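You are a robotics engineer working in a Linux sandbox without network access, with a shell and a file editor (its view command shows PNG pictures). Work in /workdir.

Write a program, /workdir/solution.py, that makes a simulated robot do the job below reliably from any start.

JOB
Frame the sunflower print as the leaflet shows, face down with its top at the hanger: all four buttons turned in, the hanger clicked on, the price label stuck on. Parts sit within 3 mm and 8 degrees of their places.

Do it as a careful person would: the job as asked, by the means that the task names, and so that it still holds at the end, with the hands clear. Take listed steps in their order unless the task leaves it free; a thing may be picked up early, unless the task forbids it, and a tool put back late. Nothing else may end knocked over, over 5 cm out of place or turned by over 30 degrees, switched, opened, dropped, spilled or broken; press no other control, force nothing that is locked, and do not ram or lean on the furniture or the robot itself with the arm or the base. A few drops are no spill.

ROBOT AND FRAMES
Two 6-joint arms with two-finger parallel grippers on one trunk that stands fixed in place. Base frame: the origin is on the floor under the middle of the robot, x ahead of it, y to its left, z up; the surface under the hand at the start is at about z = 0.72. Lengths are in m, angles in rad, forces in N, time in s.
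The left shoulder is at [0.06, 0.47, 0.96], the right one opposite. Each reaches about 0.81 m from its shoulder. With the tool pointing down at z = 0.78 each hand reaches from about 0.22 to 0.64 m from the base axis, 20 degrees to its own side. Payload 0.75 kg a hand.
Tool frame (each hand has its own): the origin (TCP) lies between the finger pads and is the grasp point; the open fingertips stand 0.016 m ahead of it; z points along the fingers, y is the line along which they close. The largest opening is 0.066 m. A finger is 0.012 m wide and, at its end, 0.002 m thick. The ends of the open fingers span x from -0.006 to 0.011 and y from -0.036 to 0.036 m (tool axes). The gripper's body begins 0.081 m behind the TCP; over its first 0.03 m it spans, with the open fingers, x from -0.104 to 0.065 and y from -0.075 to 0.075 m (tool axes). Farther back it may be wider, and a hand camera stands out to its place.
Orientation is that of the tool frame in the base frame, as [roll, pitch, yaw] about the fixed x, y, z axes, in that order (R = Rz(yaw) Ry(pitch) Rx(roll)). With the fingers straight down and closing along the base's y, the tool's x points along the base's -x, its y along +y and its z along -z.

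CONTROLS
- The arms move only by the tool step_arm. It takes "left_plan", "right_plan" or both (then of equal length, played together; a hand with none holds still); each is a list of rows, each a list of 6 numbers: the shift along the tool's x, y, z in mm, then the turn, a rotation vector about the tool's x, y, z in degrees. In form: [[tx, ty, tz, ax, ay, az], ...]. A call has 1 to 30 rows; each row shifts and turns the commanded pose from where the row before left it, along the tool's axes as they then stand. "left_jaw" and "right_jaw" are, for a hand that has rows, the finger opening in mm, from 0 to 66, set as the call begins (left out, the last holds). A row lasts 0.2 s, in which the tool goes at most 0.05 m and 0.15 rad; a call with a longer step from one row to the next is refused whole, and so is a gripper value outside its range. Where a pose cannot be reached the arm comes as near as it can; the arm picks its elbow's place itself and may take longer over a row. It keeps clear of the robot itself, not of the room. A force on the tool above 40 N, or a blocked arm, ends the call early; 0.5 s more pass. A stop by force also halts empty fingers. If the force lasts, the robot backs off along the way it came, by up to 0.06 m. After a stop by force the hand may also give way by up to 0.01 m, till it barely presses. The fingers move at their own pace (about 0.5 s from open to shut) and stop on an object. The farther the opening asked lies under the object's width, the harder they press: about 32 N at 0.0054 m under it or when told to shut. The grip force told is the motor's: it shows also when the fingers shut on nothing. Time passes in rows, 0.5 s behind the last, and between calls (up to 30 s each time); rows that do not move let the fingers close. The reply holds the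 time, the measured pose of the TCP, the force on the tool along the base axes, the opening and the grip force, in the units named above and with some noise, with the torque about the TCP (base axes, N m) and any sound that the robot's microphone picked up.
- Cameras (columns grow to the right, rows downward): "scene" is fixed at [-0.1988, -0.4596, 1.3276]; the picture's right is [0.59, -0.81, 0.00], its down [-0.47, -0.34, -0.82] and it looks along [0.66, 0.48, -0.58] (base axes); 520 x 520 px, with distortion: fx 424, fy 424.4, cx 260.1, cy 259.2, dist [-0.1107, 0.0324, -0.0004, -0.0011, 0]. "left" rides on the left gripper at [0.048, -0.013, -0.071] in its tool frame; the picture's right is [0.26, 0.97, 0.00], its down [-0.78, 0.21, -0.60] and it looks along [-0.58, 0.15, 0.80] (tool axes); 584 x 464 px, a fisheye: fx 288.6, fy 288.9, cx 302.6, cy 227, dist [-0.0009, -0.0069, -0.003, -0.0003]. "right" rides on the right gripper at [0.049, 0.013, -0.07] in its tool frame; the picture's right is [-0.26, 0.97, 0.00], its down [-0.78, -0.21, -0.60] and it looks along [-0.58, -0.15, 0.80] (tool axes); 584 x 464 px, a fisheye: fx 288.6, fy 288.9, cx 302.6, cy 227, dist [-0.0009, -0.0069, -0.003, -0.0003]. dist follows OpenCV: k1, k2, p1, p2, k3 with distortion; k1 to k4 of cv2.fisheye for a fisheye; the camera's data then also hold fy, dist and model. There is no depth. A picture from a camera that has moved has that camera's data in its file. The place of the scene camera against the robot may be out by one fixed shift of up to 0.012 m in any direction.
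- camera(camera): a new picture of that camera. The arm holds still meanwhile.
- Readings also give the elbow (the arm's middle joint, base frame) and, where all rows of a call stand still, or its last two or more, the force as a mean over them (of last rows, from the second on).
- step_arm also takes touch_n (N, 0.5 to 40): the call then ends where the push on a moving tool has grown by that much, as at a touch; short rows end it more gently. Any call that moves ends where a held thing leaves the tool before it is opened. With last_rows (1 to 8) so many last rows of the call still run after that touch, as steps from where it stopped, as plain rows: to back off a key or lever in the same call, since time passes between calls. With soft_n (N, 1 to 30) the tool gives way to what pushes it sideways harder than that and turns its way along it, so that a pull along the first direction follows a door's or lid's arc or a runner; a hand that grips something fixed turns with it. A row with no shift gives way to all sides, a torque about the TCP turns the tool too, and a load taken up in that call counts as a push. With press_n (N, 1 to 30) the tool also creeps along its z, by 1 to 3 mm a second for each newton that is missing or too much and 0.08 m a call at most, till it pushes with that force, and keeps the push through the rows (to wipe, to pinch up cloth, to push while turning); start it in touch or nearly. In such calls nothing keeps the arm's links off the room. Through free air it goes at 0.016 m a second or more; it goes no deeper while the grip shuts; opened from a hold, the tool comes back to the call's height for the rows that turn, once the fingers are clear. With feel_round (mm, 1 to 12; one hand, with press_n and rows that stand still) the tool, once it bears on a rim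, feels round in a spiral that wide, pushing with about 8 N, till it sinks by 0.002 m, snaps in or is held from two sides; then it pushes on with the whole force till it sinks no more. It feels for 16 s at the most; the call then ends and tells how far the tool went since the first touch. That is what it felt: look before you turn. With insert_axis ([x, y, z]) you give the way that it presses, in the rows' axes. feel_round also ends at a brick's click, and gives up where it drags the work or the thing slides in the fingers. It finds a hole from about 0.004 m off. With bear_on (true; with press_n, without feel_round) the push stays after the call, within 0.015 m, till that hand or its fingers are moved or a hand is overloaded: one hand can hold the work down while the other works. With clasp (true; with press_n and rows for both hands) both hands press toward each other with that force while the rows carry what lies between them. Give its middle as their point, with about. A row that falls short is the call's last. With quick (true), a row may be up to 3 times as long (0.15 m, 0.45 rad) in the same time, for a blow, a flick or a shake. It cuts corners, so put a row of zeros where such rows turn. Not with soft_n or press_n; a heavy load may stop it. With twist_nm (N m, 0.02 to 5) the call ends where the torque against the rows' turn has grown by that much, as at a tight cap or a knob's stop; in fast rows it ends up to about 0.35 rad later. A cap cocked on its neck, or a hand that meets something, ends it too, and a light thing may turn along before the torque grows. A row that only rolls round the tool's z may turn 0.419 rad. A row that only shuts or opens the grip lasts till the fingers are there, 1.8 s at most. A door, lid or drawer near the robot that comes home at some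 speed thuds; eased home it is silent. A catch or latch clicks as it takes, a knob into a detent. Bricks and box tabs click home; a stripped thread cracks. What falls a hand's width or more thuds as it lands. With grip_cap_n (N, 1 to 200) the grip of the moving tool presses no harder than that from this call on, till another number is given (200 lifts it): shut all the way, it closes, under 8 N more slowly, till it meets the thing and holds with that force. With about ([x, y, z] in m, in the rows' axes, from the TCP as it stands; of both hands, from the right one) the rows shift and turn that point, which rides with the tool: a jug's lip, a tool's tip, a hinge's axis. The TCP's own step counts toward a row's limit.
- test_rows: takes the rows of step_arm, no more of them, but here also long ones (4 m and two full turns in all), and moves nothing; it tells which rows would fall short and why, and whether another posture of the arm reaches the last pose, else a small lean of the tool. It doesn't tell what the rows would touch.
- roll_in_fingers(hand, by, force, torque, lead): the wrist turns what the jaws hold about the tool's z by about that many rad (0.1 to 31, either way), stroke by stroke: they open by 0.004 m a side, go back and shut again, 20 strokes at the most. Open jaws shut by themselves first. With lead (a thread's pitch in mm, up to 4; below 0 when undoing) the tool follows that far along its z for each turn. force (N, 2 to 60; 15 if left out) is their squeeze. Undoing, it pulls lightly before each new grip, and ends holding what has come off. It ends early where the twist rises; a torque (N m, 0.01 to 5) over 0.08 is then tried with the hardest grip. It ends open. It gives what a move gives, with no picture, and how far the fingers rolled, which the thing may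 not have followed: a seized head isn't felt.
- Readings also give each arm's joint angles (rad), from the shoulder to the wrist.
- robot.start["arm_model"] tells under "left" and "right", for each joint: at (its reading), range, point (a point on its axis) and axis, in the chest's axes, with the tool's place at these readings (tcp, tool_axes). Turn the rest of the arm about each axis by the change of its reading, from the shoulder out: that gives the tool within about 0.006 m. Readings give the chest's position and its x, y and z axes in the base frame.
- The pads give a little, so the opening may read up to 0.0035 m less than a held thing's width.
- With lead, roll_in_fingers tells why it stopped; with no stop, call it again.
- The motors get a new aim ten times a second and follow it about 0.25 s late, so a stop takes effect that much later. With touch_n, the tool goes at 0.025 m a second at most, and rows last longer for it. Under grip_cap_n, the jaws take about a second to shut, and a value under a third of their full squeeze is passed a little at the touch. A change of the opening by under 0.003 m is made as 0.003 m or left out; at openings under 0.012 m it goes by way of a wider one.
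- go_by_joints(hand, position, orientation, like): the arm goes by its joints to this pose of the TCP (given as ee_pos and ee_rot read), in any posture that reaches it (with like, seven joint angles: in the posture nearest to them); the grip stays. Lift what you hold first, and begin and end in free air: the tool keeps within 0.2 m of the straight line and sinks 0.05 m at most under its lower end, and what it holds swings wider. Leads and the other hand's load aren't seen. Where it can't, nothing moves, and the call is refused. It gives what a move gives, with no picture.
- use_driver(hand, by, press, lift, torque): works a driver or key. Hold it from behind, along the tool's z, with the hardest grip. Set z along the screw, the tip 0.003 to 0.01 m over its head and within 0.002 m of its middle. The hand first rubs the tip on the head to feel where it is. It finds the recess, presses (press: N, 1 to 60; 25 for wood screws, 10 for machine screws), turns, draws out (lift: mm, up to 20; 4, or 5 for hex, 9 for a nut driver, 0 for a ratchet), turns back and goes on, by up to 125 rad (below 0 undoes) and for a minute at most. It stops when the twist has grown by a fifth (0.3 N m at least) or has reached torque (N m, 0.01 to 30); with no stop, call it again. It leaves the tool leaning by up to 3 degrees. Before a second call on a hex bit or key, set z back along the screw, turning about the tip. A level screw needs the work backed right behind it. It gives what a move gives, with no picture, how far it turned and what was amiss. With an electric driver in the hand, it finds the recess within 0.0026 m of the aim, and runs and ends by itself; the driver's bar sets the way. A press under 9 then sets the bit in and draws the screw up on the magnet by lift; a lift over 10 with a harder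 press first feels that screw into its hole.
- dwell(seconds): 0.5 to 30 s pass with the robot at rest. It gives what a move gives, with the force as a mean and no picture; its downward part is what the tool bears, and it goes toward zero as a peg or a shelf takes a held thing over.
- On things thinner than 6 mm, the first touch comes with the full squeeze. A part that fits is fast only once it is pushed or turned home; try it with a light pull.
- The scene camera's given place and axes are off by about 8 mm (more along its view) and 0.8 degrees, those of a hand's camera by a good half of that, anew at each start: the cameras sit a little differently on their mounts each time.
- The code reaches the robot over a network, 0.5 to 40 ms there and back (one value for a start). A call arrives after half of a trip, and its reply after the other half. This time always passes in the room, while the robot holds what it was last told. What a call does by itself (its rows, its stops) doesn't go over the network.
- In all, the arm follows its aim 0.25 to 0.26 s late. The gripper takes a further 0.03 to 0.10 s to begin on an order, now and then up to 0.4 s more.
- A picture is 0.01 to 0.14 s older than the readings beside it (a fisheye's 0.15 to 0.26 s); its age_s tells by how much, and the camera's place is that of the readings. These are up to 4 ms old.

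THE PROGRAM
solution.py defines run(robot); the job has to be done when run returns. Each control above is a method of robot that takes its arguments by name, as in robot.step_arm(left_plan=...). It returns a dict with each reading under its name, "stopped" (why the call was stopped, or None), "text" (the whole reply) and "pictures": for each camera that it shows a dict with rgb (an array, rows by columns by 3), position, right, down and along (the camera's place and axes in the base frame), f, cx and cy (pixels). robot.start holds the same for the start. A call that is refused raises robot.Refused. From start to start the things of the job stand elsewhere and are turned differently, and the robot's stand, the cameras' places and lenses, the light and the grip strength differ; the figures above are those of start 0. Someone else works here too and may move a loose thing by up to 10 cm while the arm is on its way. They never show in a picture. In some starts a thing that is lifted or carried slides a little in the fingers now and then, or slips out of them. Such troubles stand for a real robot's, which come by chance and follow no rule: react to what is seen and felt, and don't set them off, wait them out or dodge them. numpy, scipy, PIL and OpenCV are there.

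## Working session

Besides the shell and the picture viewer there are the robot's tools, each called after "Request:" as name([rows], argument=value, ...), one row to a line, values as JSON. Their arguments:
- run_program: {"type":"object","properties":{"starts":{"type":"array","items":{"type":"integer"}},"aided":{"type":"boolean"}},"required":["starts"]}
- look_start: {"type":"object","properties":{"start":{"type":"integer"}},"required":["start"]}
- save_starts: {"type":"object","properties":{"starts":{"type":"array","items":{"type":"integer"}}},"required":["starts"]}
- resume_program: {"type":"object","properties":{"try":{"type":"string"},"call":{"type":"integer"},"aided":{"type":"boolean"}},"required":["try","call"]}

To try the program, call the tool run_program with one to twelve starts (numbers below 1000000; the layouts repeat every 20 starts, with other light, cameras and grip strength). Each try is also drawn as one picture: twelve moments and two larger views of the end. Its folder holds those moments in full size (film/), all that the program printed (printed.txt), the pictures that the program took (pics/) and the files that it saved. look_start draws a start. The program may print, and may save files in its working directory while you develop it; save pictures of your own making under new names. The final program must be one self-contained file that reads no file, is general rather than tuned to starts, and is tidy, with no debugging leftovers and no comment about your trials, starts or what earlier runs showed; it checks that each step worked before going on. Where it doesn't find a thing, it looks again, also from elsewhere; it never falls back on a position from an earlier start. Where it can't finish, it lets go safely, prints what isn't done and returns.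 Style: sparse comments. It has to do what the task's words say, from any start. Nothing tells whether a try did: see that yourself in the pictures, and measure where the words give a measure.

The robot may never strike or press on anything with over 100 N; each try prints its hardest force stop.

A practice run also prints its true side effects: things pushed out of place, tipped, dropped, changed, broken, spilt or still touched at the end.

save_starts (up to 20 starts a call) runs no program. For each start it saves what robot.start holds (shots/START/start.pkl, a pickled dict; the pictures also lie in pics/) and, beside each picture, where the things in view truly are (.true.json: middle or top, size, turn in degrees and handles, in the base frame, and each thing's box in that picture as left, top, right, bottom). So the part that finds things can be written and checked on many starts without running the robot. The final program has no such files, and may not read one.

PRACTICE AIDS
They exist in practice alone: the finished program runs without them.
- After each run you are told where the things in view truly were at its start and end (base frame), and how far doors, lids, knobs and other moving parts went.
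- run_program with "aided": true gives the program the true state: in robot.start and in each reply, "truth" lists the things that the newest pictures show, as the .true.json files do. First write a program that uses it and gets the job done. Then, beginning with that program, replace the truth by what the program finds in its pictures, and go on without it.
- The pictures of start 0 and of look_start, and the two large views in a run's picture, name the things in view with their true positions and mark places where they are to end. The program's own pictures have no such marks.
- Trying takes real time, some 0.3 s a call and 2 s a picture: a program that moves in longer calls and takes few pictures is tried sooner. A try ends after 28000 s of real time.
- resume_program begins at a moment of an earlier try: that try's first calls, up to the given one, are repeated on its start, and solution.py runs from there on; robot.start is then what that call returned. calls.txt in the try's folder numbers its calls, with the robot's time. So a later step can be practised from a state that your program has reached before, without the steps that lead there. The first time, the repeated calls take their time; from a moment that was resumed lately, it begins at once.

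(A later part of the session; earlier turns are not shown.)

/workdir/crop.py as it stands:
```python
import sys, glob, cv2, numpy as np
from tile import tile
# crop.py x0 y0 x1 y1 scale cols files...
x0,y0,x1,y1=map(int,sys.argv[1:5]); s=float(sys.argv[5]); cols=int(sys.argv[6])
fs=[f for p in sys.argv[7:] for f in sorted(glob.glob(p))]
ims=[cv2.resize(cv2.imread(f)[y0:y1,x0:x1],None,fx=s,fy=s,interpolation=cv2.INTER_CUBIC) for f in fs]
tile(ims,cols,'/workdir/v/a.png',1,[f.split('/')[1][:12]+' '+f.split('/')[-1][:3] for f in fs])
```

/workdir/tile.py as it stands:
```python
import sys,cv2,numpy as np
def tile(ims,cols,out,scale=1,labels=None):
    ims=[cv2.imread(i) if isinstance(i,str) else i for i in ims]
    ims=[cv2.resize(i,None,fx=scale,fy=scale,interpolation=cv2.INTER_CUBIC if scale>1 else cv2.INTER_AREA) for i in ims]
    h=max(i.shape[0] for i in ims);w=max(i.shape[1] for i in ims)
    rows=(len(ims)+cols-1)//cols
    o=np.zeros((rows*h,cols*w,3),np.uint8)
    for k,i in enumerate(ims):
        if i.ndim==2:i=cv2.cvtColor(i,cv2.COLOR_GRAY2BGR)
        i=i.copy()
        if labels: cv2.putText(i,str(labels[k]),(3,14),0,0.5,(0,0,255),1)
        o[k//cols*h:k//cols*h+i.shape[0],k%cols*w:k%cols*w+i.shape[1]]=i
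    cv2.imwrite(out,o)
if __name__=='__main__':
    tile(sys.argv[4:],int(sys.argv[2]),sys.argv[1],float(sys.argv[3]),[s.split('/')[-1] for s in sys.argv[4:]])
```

Request:
run_program(starts=[311,312,313,314,315,316,317,318,319,320])

```text
start 311: the program ran to its end; ended at 1126 s after 561 calls; force stops 0; side effects: none; picture: runs/129_start311/film.png
truly, at the start (base frame, m): picture frame middle [0.402, -0.059, 0.728], turned -96.0 degrees; glass pane middle [0.466, 0.332, 0.802], turned -76.0 degrees; window mat middle [0.538, -0.273, 0.802], turned -103.0 degrees; sunflower print middle [0.564, 0.32, 0.802], turned -90.0 degrees; backing board middle [0.653, -0.287, 0.802], turned -70.0 degrees; price label middle [0.269, -0.266, 0.795], turned -93.0 degrees; picture hanger middle [0.381, 0.207, 0.725], turned 115.0 degrees; left turn button middle [0.411, 0.001, 0.741], turned to 0.0 degrees (shut 0.0, open 90.0); top turn button middle [0.311, -0.101, 0.741], turned to 0.0 degrees (shut 0.0, open 90.0); right turn button middle [0.393, -0.119, 0.741], turned to 0.0 degrees (shut 0.0, open 90.0); bottom turn button middle [0.489, -0.049, 0.741], turned to 0.0 degrees (shut 0.0, open 90.0); hanger block middle [0.34, 0.29, 0.729], turned -90.0 degrees; label feeder middle [0.314, -0.268, 0.757], turned -93.0 degrees; sheet holder middle [0.467, 0.332, 0.731], turned -76.0 degrees; framing leaflet middle [0.739, 0.05, 0.853], turned -97.0 degrees; sheet holder middle [0.565, 0.32, 0.731], turned -90.0 degrees
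truly, at the end (base frame, m): picture frame middle [0.478, -0.008, 0.728], turned -90.0 degrees; sunflower print middle [0.478, -0.008, 0.731], turned -90.0 degrees; backing board middle [0.478, -0.009, 0.733], turned -90.0 degrees; price label middle [0.477, -0.008, 0.735], turned -89.0 degrees; picture hanger middle [0.387, -0.009, 0.738], turned 90.0 degrees; label feeder middle [0.314, -0.268, 0.757], turned -93.0 degrees; hanger block middle [0.34, 0.29, 0.729], turned -90.0 degrees; sheet holder middle [0.465, 0.332, 0.731], turned -75.0 degrees; sheet holder middle [0.53, -0.272, 0.731], turned -100.0 degrees; sheet holder middle [0.565, 0.32, 0.731], turned -90.0 degrees; sheet holder middle [0.621, -0.3, 0.731], turned -70.0 degrees; top turn button middle [0.403, -0.051, 0.741], turned to 90.0 degrees (shut 0.0, open 90.0); right turn button middle [0.467, -0.059, 0.741], turned to 90.0 degrees (shut 0.0, open 90.0)
truly, parts that move: left turn button turns from 0 (shut) to 90 (open) degrees: 0 at the start, 0 to 90 on the way, 90 at the end; top turn button turns from 0 (shut) to 90 (open) degrees: 0 at the start, 0 to 90 on the way, 90 at the end; right turn button turns from 0 (shut) to 90 (open) degrees: 0 at the start, 0 to 90 on the way, 90 at the end; bottom turn button turns from 0 (shut) to 90 (open) degrees: 0 at the start, 0 to 90 on the way, 90 at the end
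The print is framed.

start 312: the program ran to its end; ended at 1068 s after 499 calls; force stops 0; side effects: none; picture: runs/129_start312/film.png
truly, at the start (base frame, m): picture frame middle [0.444, 0.016, 0.728], turned -47.0 degrees; glass pane middle [0.43, 0.39, 0.802], turned -81.0 degrees; window mat middle [0.538, -0.258, 0.802], turned -101.0 degrees; sunflower print middle [0.586, 0.358, 0.802], turned -74.0 degrees; backing board middle [0.673, -0.203, 0.802], turned -65.0 degrees; price label middle [0.324, -0.27, 0.795], turned -100.0 degrees; picture hanger middle [0.344, 0.17, 0.725], turned -170.0 degrees; label feeder middle [0.368, -0.278, 0.757], turned -100.0 degrees; left turn button middle [0.404, 0.062, 0.741], turned to 0.0 degrees (shut 0.0, open 90.0); top turn button middle [0.416, -0.08, 0.741], turned to 0.0 degrees (shut 0.0, open 90.0); bottom turn button middle [0.493, 0.089, 0.741], turned to 0.0 degrees (shut 0.0, open 90.0); sheet holder middle [0.536, -0.258, 0.731], turned -101.0 degrees; right turn button middle [0.483, -0.03, 0.741], turned to 0.0 degrees (shut 0.0, open 90.0); hanger block middle [0.34, 0.34, 0.729], turned -90.0 degrees; sheet holder middle [0.431, 0.391, 0.731], turned -81.0 degrees; sheet holder middle [0.673, -0.203, 0.731], turned -65.0 degrees
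truly, at the end (base frame, m): picture frame middle [0.488, -0.007, 0.728], turned -86.0 degrees; backing board middle [0.487, -0.007, 0.733], turned -86.0 degrees; price label middle [0.486, -0.006, 0.735], turned -86.0 degrees; picture hanger middle [0.397, -0.013, 0.738], turned 94.0 degrees; label feeder middle [0.368, -0.278, 0.757], turned -100.0 degrees; hanger block middle [0.34, 0.34, 0.729], turned -90.0 degrees; sheet holder middle [0.431, 0.391, 0.731], turned -80.0 degrees; sheet holder middle [0.521, -0.263, 0.731], turned -96.0 degrees; sheet holder middle [0.588, 0.358, 0.731], turned -74.0 degrees; top turn button middle [0.415, -0.054, 0.741], turned to 90.0 degrees (shut 0.0, open 90.0); right turn button middle [0.479, -0.059, 0.741], turned to 90.0 degrees (shut 0.0, open 90.0)
truly, parts that move: left turn button turns from 0 (shut) to 90 (open) degrees: 0 at the start, 0 to 90 on the way, 90 at the end; top turn button turns from 0 (shut) to 90 (open) degrees: 0 at the start, 0 to 90 on the way, 90 at the end; bottom turn button turns from 0 (shut) to 90 (open) degrees: 0 at the start, 0 to 90 on the way, 90 at the end; right turn button turns from 0 (shut) to 90 (open) degrees: 0 at the start, 0 to 90 on the way, 90 at the end
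The print is framed.

start 313: the program ran to its end; ended at 1075 s after 463 calls; force stops 0; side effects: none; picture: runs/129_start313/film.png
truly, at the start (base frame, m): picture frame middle [0.389, -0.052, 0.728], turned -92.0 degrees; glass pane middle [0.464, 0.325, 0.802], turned -95.0 degrees; window mat middle [0.522, -0.262, 0.802], turned -108.0 degrees; sunflower print middle [0.587, 0.413, 0.802], turned -66.0 degrees; backing board middle [0.68, -0.269, 0.802], turned -79.0 degrees; price label middle [0.297, -0.309, 0.795], turned -60.0 degrees; picture hanger middle [0.408, 0.113, 0.725], turned -156.0 degrees; label feeder middle [0.337, -0.286, 0.757], turned -60.0 degrees; sheet holder middle [0.521, -0.261, 0.731], turned -108.0 degrees; left turn button middle [0.393, 0.009, 0.741], turned to 0.0 degrees (shut 0.0, open 90.0); bottom turn button middle [0.475, -0.035, 0.741], turned to 0.0 degrees (shut 0.0, open 90.0); right turn button middle [0.385, -0.112, 0.741], turned to 0.0 degrees (shut 0.0, open 90.0); top turn button middle [0.301, -0.101, 0.741], turned to 0.0 degrees (shut 0.0, open 90.0); sheet holder middle [0.68, -0.269, 0.731], turned -79.0 degrees; hanger block middle [0.34, 0.34, 0.729], turned -90.0 degrees; sheet holder middle [0.466, 0.325, 0.731], turned -95.0 degrees
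truly, at the end (base frame, m): picture frame middle [0.477, -0.008, 0.728], turned -90.0 degrees; sunflower print middle [0.476, -0.008, 0.731], turned -90.0 degrees; backing board middle [0.477, -0.009, 0.733], turned -90.0 degrees; price label middle [0.477, -0.009, 0.735], turned -90.0 degrees; picture hanger middle [0.385, -0.009, 0.738], turned 91.0 degrees; label feeder middle [0.337, -0.286, 0.757], turned -60.0 degrees; hanger block middle [0.34, 0.34, 0.729], turned -90.0 degrees; sheet holder middle [0.465, 0.325, 0.731], turned -96.0 degrees; sheet holder middle [0.521, -0.261, 0.731], turned -108.0 degrees; sheet holder middle [0.588, 0.413, 0.731], turned -66.0 degrees; top turn button middle [0.401, -0.051, 0.741], turned to 90.0 degrees (shut 0.0, open 90.0); right turn button middle [0.465, -0.059, 0.741], turned to 90.0 degrees (shut 0.0, open 90.0)
truly, parts that move: left turn button turns from 0 (shut) to 90 (open) degrees: 0 at the start, 0 to 90 on the way, 90 at the end; bottom turn button turns from 0 (shut) to 90 (open) degrees: 0 at the start, 0 to 90 on the way, 90 at the end; right turn button turns from 0 (shut) to 90 (open) degrees: 0 at the start, 0 to 90 on the way, 90 at the end; top turn button turns from 0 (shut) to 90 (open) degrees: 0 at the start, 0 to 90 on the way, 90 at the end
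The print is framed.

start 314: the program ran to its end; ended at 1065 s after 453 calls; force stops 0; side effects: none; picture: runs/129_start314/film.png
truly, at the start (base frame, m): picture frame middle [0.465, 0.079, 0.728], turned -122.0 degrees; glass pane middle [0.513, 0.316, 0.802], turned -81.0 degrees; window mat middle [0.535, -0.262, 0.802], turned -93.0 degrees; sunflower print middle [0.685, 0.36, 0.802], turned -79.0 degrees; backing board middle [0.715, -0.259, 0.802], turned -103.0 degrees; price label middle [0.349, -0.265, 0.795], turned -121.0 degrees; picture hanger middle [0.334, 0.241, 0.725], turned 89.0 degrees; top turn button middle [0.365, 0.08, 0.741], turned to 0.0 degrees (shut 0.0, open 90.0); right turn button middle [0.431, 0.029, 0.741], turned to 0.0 degrees (shut 0.0, open 90.0); left turn button middle [0.499, 0.13, 0.741], turned to 0.0 degrees (shut 0.0, open 90.0); bottom turn button middle [0.548, 0.051, 0.741], turned to 0.0 degrees (shut 0.0, open 90.0); hanger block middle [0.39, 0.34, 0.729], turned -90.0 degrees; sheet holder middle [0.515, 0.316, 0.731], turned -81.0 degrees; framing leaflet middle [0.744, 0.054, 0.853], turned -86.0 degrees; sheet holder middle [0.686, 0.36, 0.731], turned -79.0 degrees
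truly, at the end (base frame, m): picture frame middle [0.478, -0.002, 0.728], turned -88.0 degrees; backing board middle [0.478, -0.002, 0.733], turned -88.0 degrees; price label middle [0.478, -0.003, 0.735], turned -88.0 degrees; picture hanger middle [0.387, -0.004, 0.738], turned 92.0 degrees; label feeder middle [0.388, -0.288, 0.757], turned -121.0 degrees; hanger block middle [0.39, 0.34, 0.729], turned -90.0 degrees; sheet holder middle [0.514, 0.316, 0.731], turned -80.0 degrees; sheet holder middle [0.534, -0.262, 0.731], turned -93.0 degrees; top turn button middle [0.404, -0.046, 0.741], turned to 90.0 degrees (shut 0.0, open 90.0); right turn button middle [0.468, -0.053, 0.741], turned to 90.0 degrees (shut 0.0, open 90.0); sheet holder middle [0.66, 0.357, 0.731], turned -78.0 degrees
truly, parts that move: top turn button turns from 0 (shut) to 90 (open) degrees: 0 at the start, 0 to 90 on the way, 90 at the end; right turn button turns from 0 (shut) to 90 (open) degrees: 0 at the start, 0 to 90 on the way, 90 at the end; left turn button turns from 0 (shut) to 90 (open) degrees: 0 at the start, 0 to 90 on the way, 90 at the end; bottom turn button turns from 0 (shut) to 90 (open) degrees: 0 at the start, 0 to 90 on the way, 90 at the end
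The print is framed.

start 315: the program ran to its end; ended at 1083 s after 485 calls; force stops 0; side effects: none; picture: runs/129_start315/film.png
truly, at the start (base frame, m): picture frame middle [0.494, 0.07, 0.728], turned -51.0 degrees; glass pane middle [0.469, 0.365, 0.802], turned -91.0 degrees; window mat middle [0.546, -0.289, 0.802], turned -70.0 degrees; sunflower print middle [0.574, 0.339, 0.802], turned -86.0 degrees; backing board middle [0.68, -0.171, 0.802], turned -59.0 degrees; price label middle [0.326, -0.27, 0.795], turned -111.0 degrees; picture hanger middle [0.322, 0.352, 0.725], turned 114.0 degrees; left turn button middle [0.458, 0.119, 0.741], turned to 0.0 degrees (shut 0.0, open 90.0); label feeder middle [0.368, -0.286, 0.757], turned -111.0 degrees; top turn button middle [0.46, -0.024, 0.741], turned to 0.0 degrees (shut 0.0, open 90.0); bottom turn button middle [0.549, 0.14, 0.741], turned to 0.0 degrees (shut 0.0, open 90.0); right turn button middle [0.531, 0.022, 0.741], turned to 0.0 degrees (shut 0.0, open 90.0); hanger block middle [0.39, 0.34, 0.729], turned -90.0 degrees; sheet holder middle [0.47, 0.365, 0.731], turned -91.0 degrees; sheet holder middle [0.544, -0.29, 0.731], turned -70.0 degrees; sheet holder middle [0.576, 0.339, 0.731], turned -86.0 degrees
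truly, at the end (base frame, m): picture frame middle [0.487, -0.007, 0.728], turned -89.0 degrees; backing board middle [0.486, -0.008, 0.733], turned -89.0 degrees; price label middle [0.486, -0.007, 0.735], turned -89.0 degrees; picture hanger middle [0.395, -0.009, 0.738], turned 91.0 degrees; label feeder middle [0.368, -0.286, 0.757], turned -111.0 degrees; hanger block middle [0.39, 0.34, 0.729], turned -90.0 degrees; sheet holder middle [0.47, 0.365, 0.731], turned -91.0 degrees; sheet holder middle [0.541, -0.292, 0.731], turned -68.0 degrees; sheet holder middle [0.575, 0.339, 0.731], turned -86.0 degrees; top turn button middle [0.412, -0.051, 0.741], turned to 90.0 degrees (shut 0.0, open 90.0); right turn button middle [0.476, -0.058, 0.741], turned to 90.0 degrees (shut 0.0, open 90.0)
truly, parts that move: left turn button turns from 0 (shut) to 90 (open) degrees: 0 at the start, 0 to 90 on the way, 90 at the end; top turn button turns from 0 (shut) to 90 (open) degrees: 0 at the start, 0 to 90 on the way, 90 at the end; bottom turn button turns from 0 (shut) to 90 (open) degrees: 0 at the start, 0 to 90 on the way, 90 at the end; right turn button turns from 0 (shut) to 90 (open) degrees: 0 at the start, 0 to 90 on the way, 90 at the end
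The print is framed.

start 316: the program ran to its end; ended at 1105 s after 488 calls; force stops 0; side effects: none; picture: runs/129_start316/film.png
truly, at the start (base frame, m): picture frame middle [0.399, -0.058, 0.728], turned -90.0 degrees; glass pane middle [0.465, 0.305, 0.802], turned -79.0 degrees; window mat middle [0.481, -0.313, 0.802], turned -97.0 degrees; sunflower print middle [0.579, 0.359, 0.802], turned -87.0 degrees; backing board middle [0.613, -0.279, 0.802], turned -55.0 degrees; price label middle [0.294, -0.341, 0.795], turned -66.0 degrees; picture hanger middle [0.383, 0.19, 0.725], turned 18.0 degrees; left turn button middle [0.401, 0.002, 0.741], turned to 0.0 degrees (shut 0.0, open 90.0); label feeder middle [0.335, -0.322, 0.757], turned -66.0 degrees; sheet holder middle [0.479, -0.312, 0.731], turned -97.0 degrees; top turn button middle [0.313, -0.11, 0.741], turned to 0.0 degrees (shut 0.0, open 90.0); bottom turn button middle [0.485, -0.039, 0.741], turned to 0.0 degrees (shut 0.0, open 90.0); right turn button middle [0.396, -0.119, 0.741], turned to 0.0 degrees (shut 0.0, open 90.0); sheet holder middle [0.613, -0.279, 0.731], turned -55.0 degrees; hanger block middle [0.34, 0.29, 0.729], turned -90.0 degrees; sheet holder middle [0.467, 0.305, 0.731], turned -79.0 degrees
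truly, at the end (base frame, m): picture frame middle [0.475, -0.004, 0.728], turned -89.0 degrees; sunflower print middle [0.474, -0.004, 0.731], turned -89.0 degrees; backing board middle [0.475, -0.004, 0.733], turned -89.0 degrees; price label middle [0.475, -0.005, 0.735], turned -89.0 degrees; picture hanger middle [0.383, -0.005, 0.738], turned 91.0 degrees; label feeder middle [0.335, -0.322, 0.757], turned -66.0 degrees; hanger block middle [0.34, 0.29, 0.729], turned -90.0 degrees; sheet holder middle [0.478, -0.312, 0.731], turned -98.0 degrees; sheet holder middle [0.466, 0.305, 0.731], turned -79.0 degrees; sheet holder middle [0.583, 0.359, 0.731], turned -87.0 degrees; sheet holder middle [0.612, -0.28, 0.731], turned -52.0 degrees; top turn button middle [0.399, -0.047, 0.741], turned to 90.0 degrees (shut 0.0, open 90.0); right turn button middle [0.463, -0.055, 0.741], turned to 90.0 degrees (shut 0.0, open 90.0)
truly, parts that move: left turn button turns from 0 (shut) to 90 (open) degrees: 0 at the start, 0 to 90 on the way, 90 at the end; top turn button turns from 0 (shut) to 90 (open) degrees: 0 at the start, 0 to 90 on the way, 90 at the end; bottom turn button turns from 0 (shut) to 90 (open) degrees: 0 at the start, 0 to 90 on the way, 90 at the end; right turn button turns from 0 (shut) to 90 (open) degrees: 0 at the start, 0 to 90 on the way, 90 at the end
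The print is framed.

start 317: the program ran to its end; ended at 1112 s after 500 calls; force stops 0; side effects: none; picture: runs/129_start317/film.png
truly, at the start (base frame, m): picture frame middle [0.445, -0.052, 0.728], turned -66.0 degrees; glass pane middle [0.446, 0.35, 0.802], turned -121.0 degrees; window mat middle [0.444, -0.316, 0.802], turned -61.0 degrees; sunflower print middle [0.565, 0.314, 0.802], turned -87.0 degrees; backing board middle [0.661, -0.25, 0.802], turned -117.0 degrees; price label middle [0.249, -0.332, 0.795], turned -90.0 degrees; picture hanger middle [0.399, 0.235, 0.725], turned 56.0 degrees; left turn button middle [0.422, 0.004, 0.741], turned to 0.0 degrees (shut 0.0, open 90.0); label feeder middle [0.294, -0.332, 0.757], turned -90.0 degrees; top turn button middle [0.389, -0.135, 0.741], turned to 0.0 degrees (shut 0.0, open 90.0); bottom turn button middle [0.515, 0.002, 0.741], turned to 0.0 degrees (shut 0.0, open 90.0); right turn button middle [0.468, -0.108, 0.741], turned to 0.0 degrees (shut 0.0, open 90.0); sheet holder middle [0.442, -0.317, 0.731], turned -61.0 degrees; hanger block middle [0.34, 0.29, 0.729], turned -90.0 degrees; sheet holder middle [0.447, 0.349, 0.731], turned -121.0 degrees; sheet holder middle [0.661, -0.25, 0.731], turned -117.0 degrees
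truly, at the end (base frame, m): picture frame middle [0.479, -0.004, 0.728], turned -88.0 degrees; sunflower print middle [0.478, -0.003, 0.731], turned -88.0 degrees; backing board middle [0.479, -0.003, 0.733], turned -88.0 degrees; price label middle [0.478, -0.003, 0.735], turned -88.0 degrees; picture hanger middle [0.387, -0.006, 0.738], turned 92.0 degrees; label feeder middle [0.294, -0.332, 0.757], turned -90.0 degrees; hanger block middle [0.34, 0.29, 0.729], turned -90.0 degrees; sheet holder middle [0.448, 0.348, 0.731], turned -121.0 degrees; sheet holder middle [0.441, -0.318, 0.731], turned -62.0 degrees; sheet holder middle [0.567, 0.314, 0.731], turned -87.0 degrees; top turn button middle [0.404, -0.048, 0.741], turned to 90.0 degrees (shut 0.0, open 90.0); right turn button middle [0.468, -0.055, 0.741], turned to 90.0 degrees (shut 0.0, open 90.0)
truly, parts that move: left turn button turns from 0 (shut) to 90 (open) degrees: 0 at the start, 0 to 90 on the way, 90 at the end; top turn button turns from 0 (shut) to 90 (open) degrees: 0 at the start, 0 to 90 on the way, 90 at the end; bottom turn button turns from 0 (shut) to 90 (open) degrees: 0 at the start, 0 to 90 on the way, 90 at the end; right turn button turns from 0 (shut) to 90 (open) degrees: 0 at the start, 0 to 90 on the way, 90 at the end
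The print is framed.

start 318: the program ran to its end; ended at 1141 s after 554 calls; force stops 0; side effects: none; picture: runs/129_start318/film.png
truly, at the start (base frame, m): picture frame middle [0.441, -0.001, 0.728], turned -81.0 degrees; glass pane middle [0.418, 0.304, 0.802], turned -90.0 degrees; window mat middle [0.503, -0.298, 0.802], turned -102.0 degrees; sunflower print middle [0.54, 0.337, 0.802], turned -98.0 degrees; backing board middle [0.609, -0.335, 0.802], turned -85.0 degrees; price label middle [0.313, -0.345, 0.795], turned -106.0 degrees; picture hanger middle [0.282, 0.314, 0.725], turned -15.0 degrees; left turn button middle [0.434, 0.059, 0.741], turned to 0.0 degrees (shut 0.0, open 90.0); label feeder middle [0.357, -0.358, 0.757], turned -106.0 degrees; top turn button middle [0.364, -0.066, 0.741], turned to 0.0 degrees (shut 0.0, open 90.0); right turn button middle [0.448, -0.062, 0.741], turned to 0.0 degrees (shut 0.0, open 90.0); bottom turn button middle [0.522, 0.031, 0.741], turned to 0.0 degrees (shut 0.0, open 90.0); sheet holder middle [0.502, -0.298, 0.731], turned -102.0 degrees; hanger block middle [0.34, 0.29, 0.729], turned -90.0 degrees; sheet holder middle [0.419, 0.304, 0.731], turned -90.0 degrees; sheet holder middle [0.609, -0.335, 0.731], turned -85.0 degrees
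truly, at the end (base frame, m): picture frame middle [0.492, -0.005, 0.728], turned -89.0 degrees; sunflower print middle [0.492, -0.005, 0.731], turned -88.0 degrees; backing board middle [0.492, -0.006, 0.733], turned -89.0 degrees; price label middle [0.493, -0.006, 0.735], turned -89.0 degrees; picture hanger middle [0.4, -0.007, 0.738], turned 91.0 degrees; label feeder middle [0.357, -0.358, 0.757], turned -106.0 degrees; hanger block middle [0.343, 0.289, 0.729], turned -91.0 degrees; sheet holder middle [0.418, 0.305, 0.731], turned -92.0 degrees; sheet holder middle [0.5, -0.298, 0.731], turned -101.0 degrees; sheet holder middle [0.542, 0.337, 0.731], turned -98.0 degrees; sheet holder middle [0.608, -0.335, 0.731], turned -85.0 degrees; top turn button middle [0.417, -0.049, 0.741], turned to 90.0 degrees (shut 0.0, open 90.0); right turn button middle [0.481, -0.056, 0.741], turned to 90.0 degrees (shut 0.0, open 90.0)
truly, parts that move: left turn button turns from 0 (shut) to 90 (open) degrees: 0 at the start, 0 to 90 on the way, 90 at the end; top turn button turns from 0 (shut) to 90 (open) degrees: 0 at the start, 0 to 90 on the way, 90 at the end; right turn button turns from 0 (shut) to 90 (open) degrees: 0 at the start, 0 to 90 on the way, 90 at the end; bottom turn button turns from 0 (shut) to 90 (open) degrees: 0 at the start, 0 to 90 on the way, 90 at the end
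The print is framed.

start 319: the program ran to its end; ended at 1106 s after 513 calls; force stops 0; side effects: none; picture: runs/129_start319/film.png
truly, at the start (base frame, m): picture frame middle [0.454, -0.065, 0.728], turned -101.0 degrees; glass pane middle [0.437, 0.348, 0.802], turned -107.0 degrees; window mat middle [0.535, -0.314, 0.802], turned -99.0 degrees; sunflower print middle [0.557, 0.366, 0.802], turned -102.0 degrees; backing board middle [0.67, -0.319, 0.802], turned -128.0 degrees; price label middle [0.264, -0.357, 0.795], turned -92.0 degrees; picture hanger middle [0.375, 0.193, 0.725], turned -47.0 degrees; left turn button middle [0.468, -0.006, 0.741], turned to 0.0 degrees (shut 0.0, open 90.0); top turn button middle [0.359, -0.099, 0.741], turned to 0.0 degrees (shut 0.0, open 90.0); right turn button middle [0.44, -0.124, 0.741], turned to 0.0 degrees (shut 0.0, open 90.0); bottom turn button middle [0.542, -0.063, 0.741], turned to 0.0 degrees (shut 0.0, open 90.0); hanger block middle [0.34, 0.29, 0.729], turned -90.0 degrees; sheet holder middle [0.439, 0.347, 0.731], turned -107.0 degrees
truly, at the end (base frame, m): picture frame middle [0.472, -0.005, 0.728], turned -89.0 degrees; sunflower print middle [0.472, -0.005, 0.731], turned -89.0 degrees; backing board middle [0.473, -0.005, 0.733], turned -89.0 degrees; price label middle [0.472, -0.006, 0.735], turned -89.0 degrees; picture hanger middle [0.381, -0.006, 0.738], turned 91.0 degrees; label feeder middle [0.31, -0.358, 0.757], turned -92.0 degrees; hanger block middle [0.34, 0.29, 0.729], turned -90.0 degrees; sheet holder middle [0.438, 0.348, 0.731], turned -108.0 degrees; sheet holder middle [0.532, -0.313, 0.731], turned -100.0 degrees; sheet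 holder middle [0.558, 0.366, 0.731], turned -102.0 degrees; top turn button middle [0.397, -0.048, 0.741], turned to 90.0 degrees (shut 0.0, open 90.0); right turn button middle [0.461, -0.056, 0.741], turned to 90.0 degrees (shut 0.0, open 90.0)
truly, parts that move: left turn button turns from 0 (shut) to 90 (open) degrees: 0 at the start, 0 to 90 on the way, 90 at the end; top turn button turns from 0 (shut) to 90 (open) degrees: 0 at the start, 0 to 90 on the way, 90 at the end; right turn button turns from 0 (shut) to 90 (open) degrees: 0 at the start, 0 to 90 on the way, 90 at the end; bottom turn button turns from 0 (shut) to 90 (open) degrees: 0 at the start, 0 to 90 on the way, 90 at the end
The print is framed.

start 320: the program ran to its end; ended at 1104 s after 519 calls; force stops 0; side effects: none; picture: runs/129_start320/film.png
truly, at the start (base frame, m): picture frame middle [0.453, -0.057, 0.728], turned -94.0 degrees; glass pane middle [0.439, 0.305, 0.802], turned -77.0 degrees; window mat middle [0.488, -0.243, 0.802], turned -73.0 degrees; sunflower print middle [0.637, 0.324, 0.802], turned -94.0 degrees; backing board middle [0.593, -0.299, 0.802], turned -93.0 degrees; price label middle [0.278, -0.319, 0.795], turned -69.0 degrees; picture hanger middle [0.364, 0.143, 0.725], turned 173.0 degrees; label feeder middle [0.32, -0.303, 0.757], turned -69.0 degrees; left turn button middle [0.459, 0.003, 0.741], turned to 0.0 degrees (shut 0.0, open 90.0); top turn button middle [0.364, -0.103, 0.741], turned to 0.0 degrees (shut 0.0, open 90.0); sheet holder middle [0.486, -0.244, 0.731], turned -73.0 degrees; right turn button middle [0.447, -0.117, 0.741], turned to 0.0 degrees (shut 0.0, open 90.0); bottom turn button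 middle [0.539, -0.043, 0.741], turned to 0.0 degrees (shut 0.0, open 90.0); sheet holder middle [0.593, -0.299, 0.731], turned -93.0 degrees; hanger block middle [0.34, 0.29, 0.729], turned -90.0 degrees; sheet holder middle [0.44, 0.305, 0.731], turned -77.0 degrees
truly, at the end (base frame, m): picture frame middle [0.486, -0.005, 0.728], turned -90.0 degrees; sunflower print middle [0.485, -0.004, 0.731], turned -90.0 degrees; backing board middle [0.486, -0.004, 0.733], turned -90.0 degrees; price label middle [0.485, -0.005, 0.735], turned -90.0 degrees; picture hanger middle [0.394, -0.004, 0.738], turned 90.0 degrees; label feeder middle [0.32, -0.303, 0.757], turned -69.0 degrees; hanger block middle [0.34, 0.29, 0.729], turned -90.0 degrees; sheet holder middle [0.439, 0.305, 0.731], turned -76.0 degrees; sheet holder middle [0.484, -0.244, 0.731], turned -73.0 degrees; sheet holder middle [0.591, -0.299, 0.731], turned -93.0 degrees; sheet holder middle [0.639, 0.324, 0.731], turned -93.0 degrees; top turn button middle [0.41, -0.046, 0.741], turned to 90.0 degrees (shut 0.0, open 90.0); right turn button middle [0.474, -0.055, 0.741], turned to 90.0 degrees (shut 0.0, open 90.0)
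truly, parts that move: left turn button turns from 0 (shut) to 90 (open) degrees: 0 at the start, 0 to 90 on the way, 90 at the end; top turn button turns from 0 (shut) to 90 (open) degrees: 0 at the start, 0 to 90 on the way, 90 at the end; right turn button turns from 0 (shut) to 90 (open) degrees: 0 at the start, 0 to 90 on the way, 90 at the end; bottom turn button turns from 0 (shut) to 90 (open) degrees: 0 at the start, 0 to 90 on the way, 90 at the end
The print is framed.
```

```bash
cd /workdir; cmp solution.py cand5.py && echo same; python meas.py 129 | cut -c1-42; for s in 311 312 313 314 315 316 317 318 319 320; do ls runs/129_start$s/pics/*_right.png | tail -1; done > v/l.txt; python crop.py 60 0 524 330 0.75 5 $(cat v/l.txt)
```

```text
same
311 mean [ 0.1 -1.4  0.2] off 1.4 [[0.06, 
312 mean [-0.9 -1.6 -0. ] off 1.8 [[-0.69,
313 mean [ 0.9 -0.3  0.1] off 1.0 [[0.82, 
314 mean [ 0.9 -0.6 -0.1] off 1.1 [[1.11, 
315 mean [-0.4 -0.6 -0.1] off 0.7 [[-0.3, 
316 mean [0.6 0.5 0.3] off 0.8 [[1.09, 0.0
317 mean [-0.6 -0.7  0.1] off 1.0 [[-0.44,
318 mean [ 0.8  0.7 -0.5] off 1.1 [[0.69, 
319 mean [ 1.2 -0.  -0.3] off 1.2 [[1.18, 
320 mean [ 0.2 -0.7  0.3] off 0.7 [[0.48, 
```

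View /workdir/v/a.png

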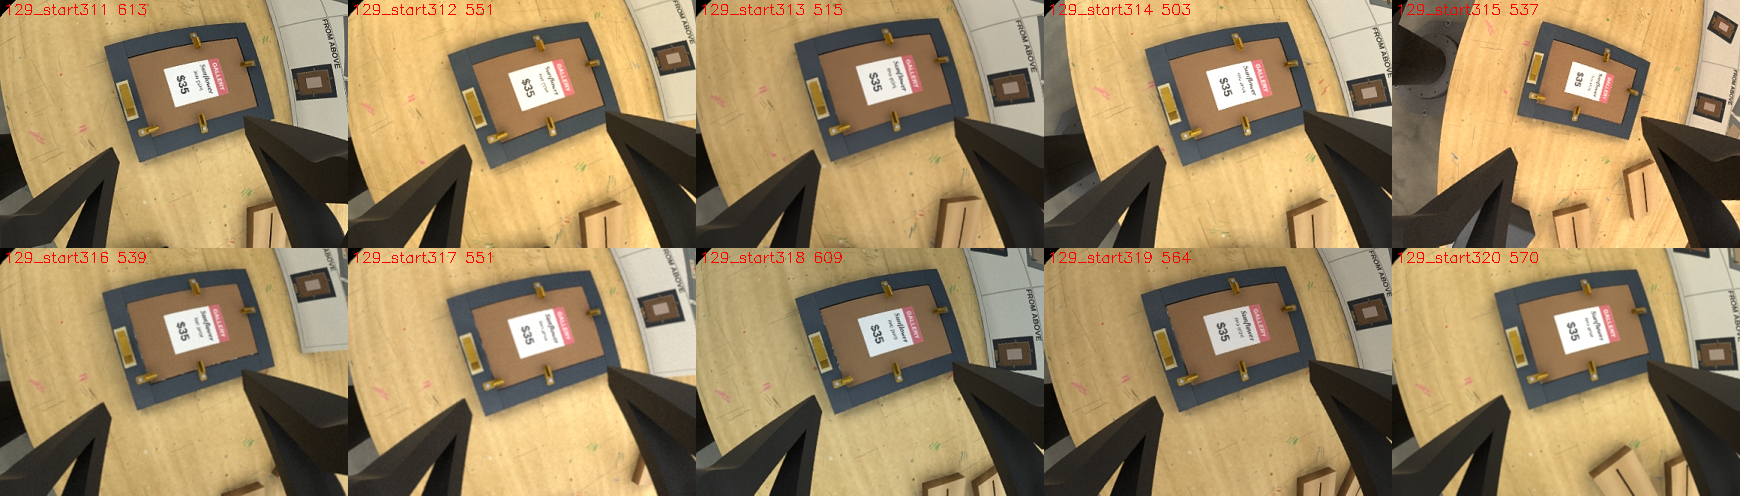

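```bash
cd /workdir && cmp solution.py cand5.py && python3 -m py_compile solution.py && echo ok && wc -l solution.py
```

```text
ok
2144 solution.py
```

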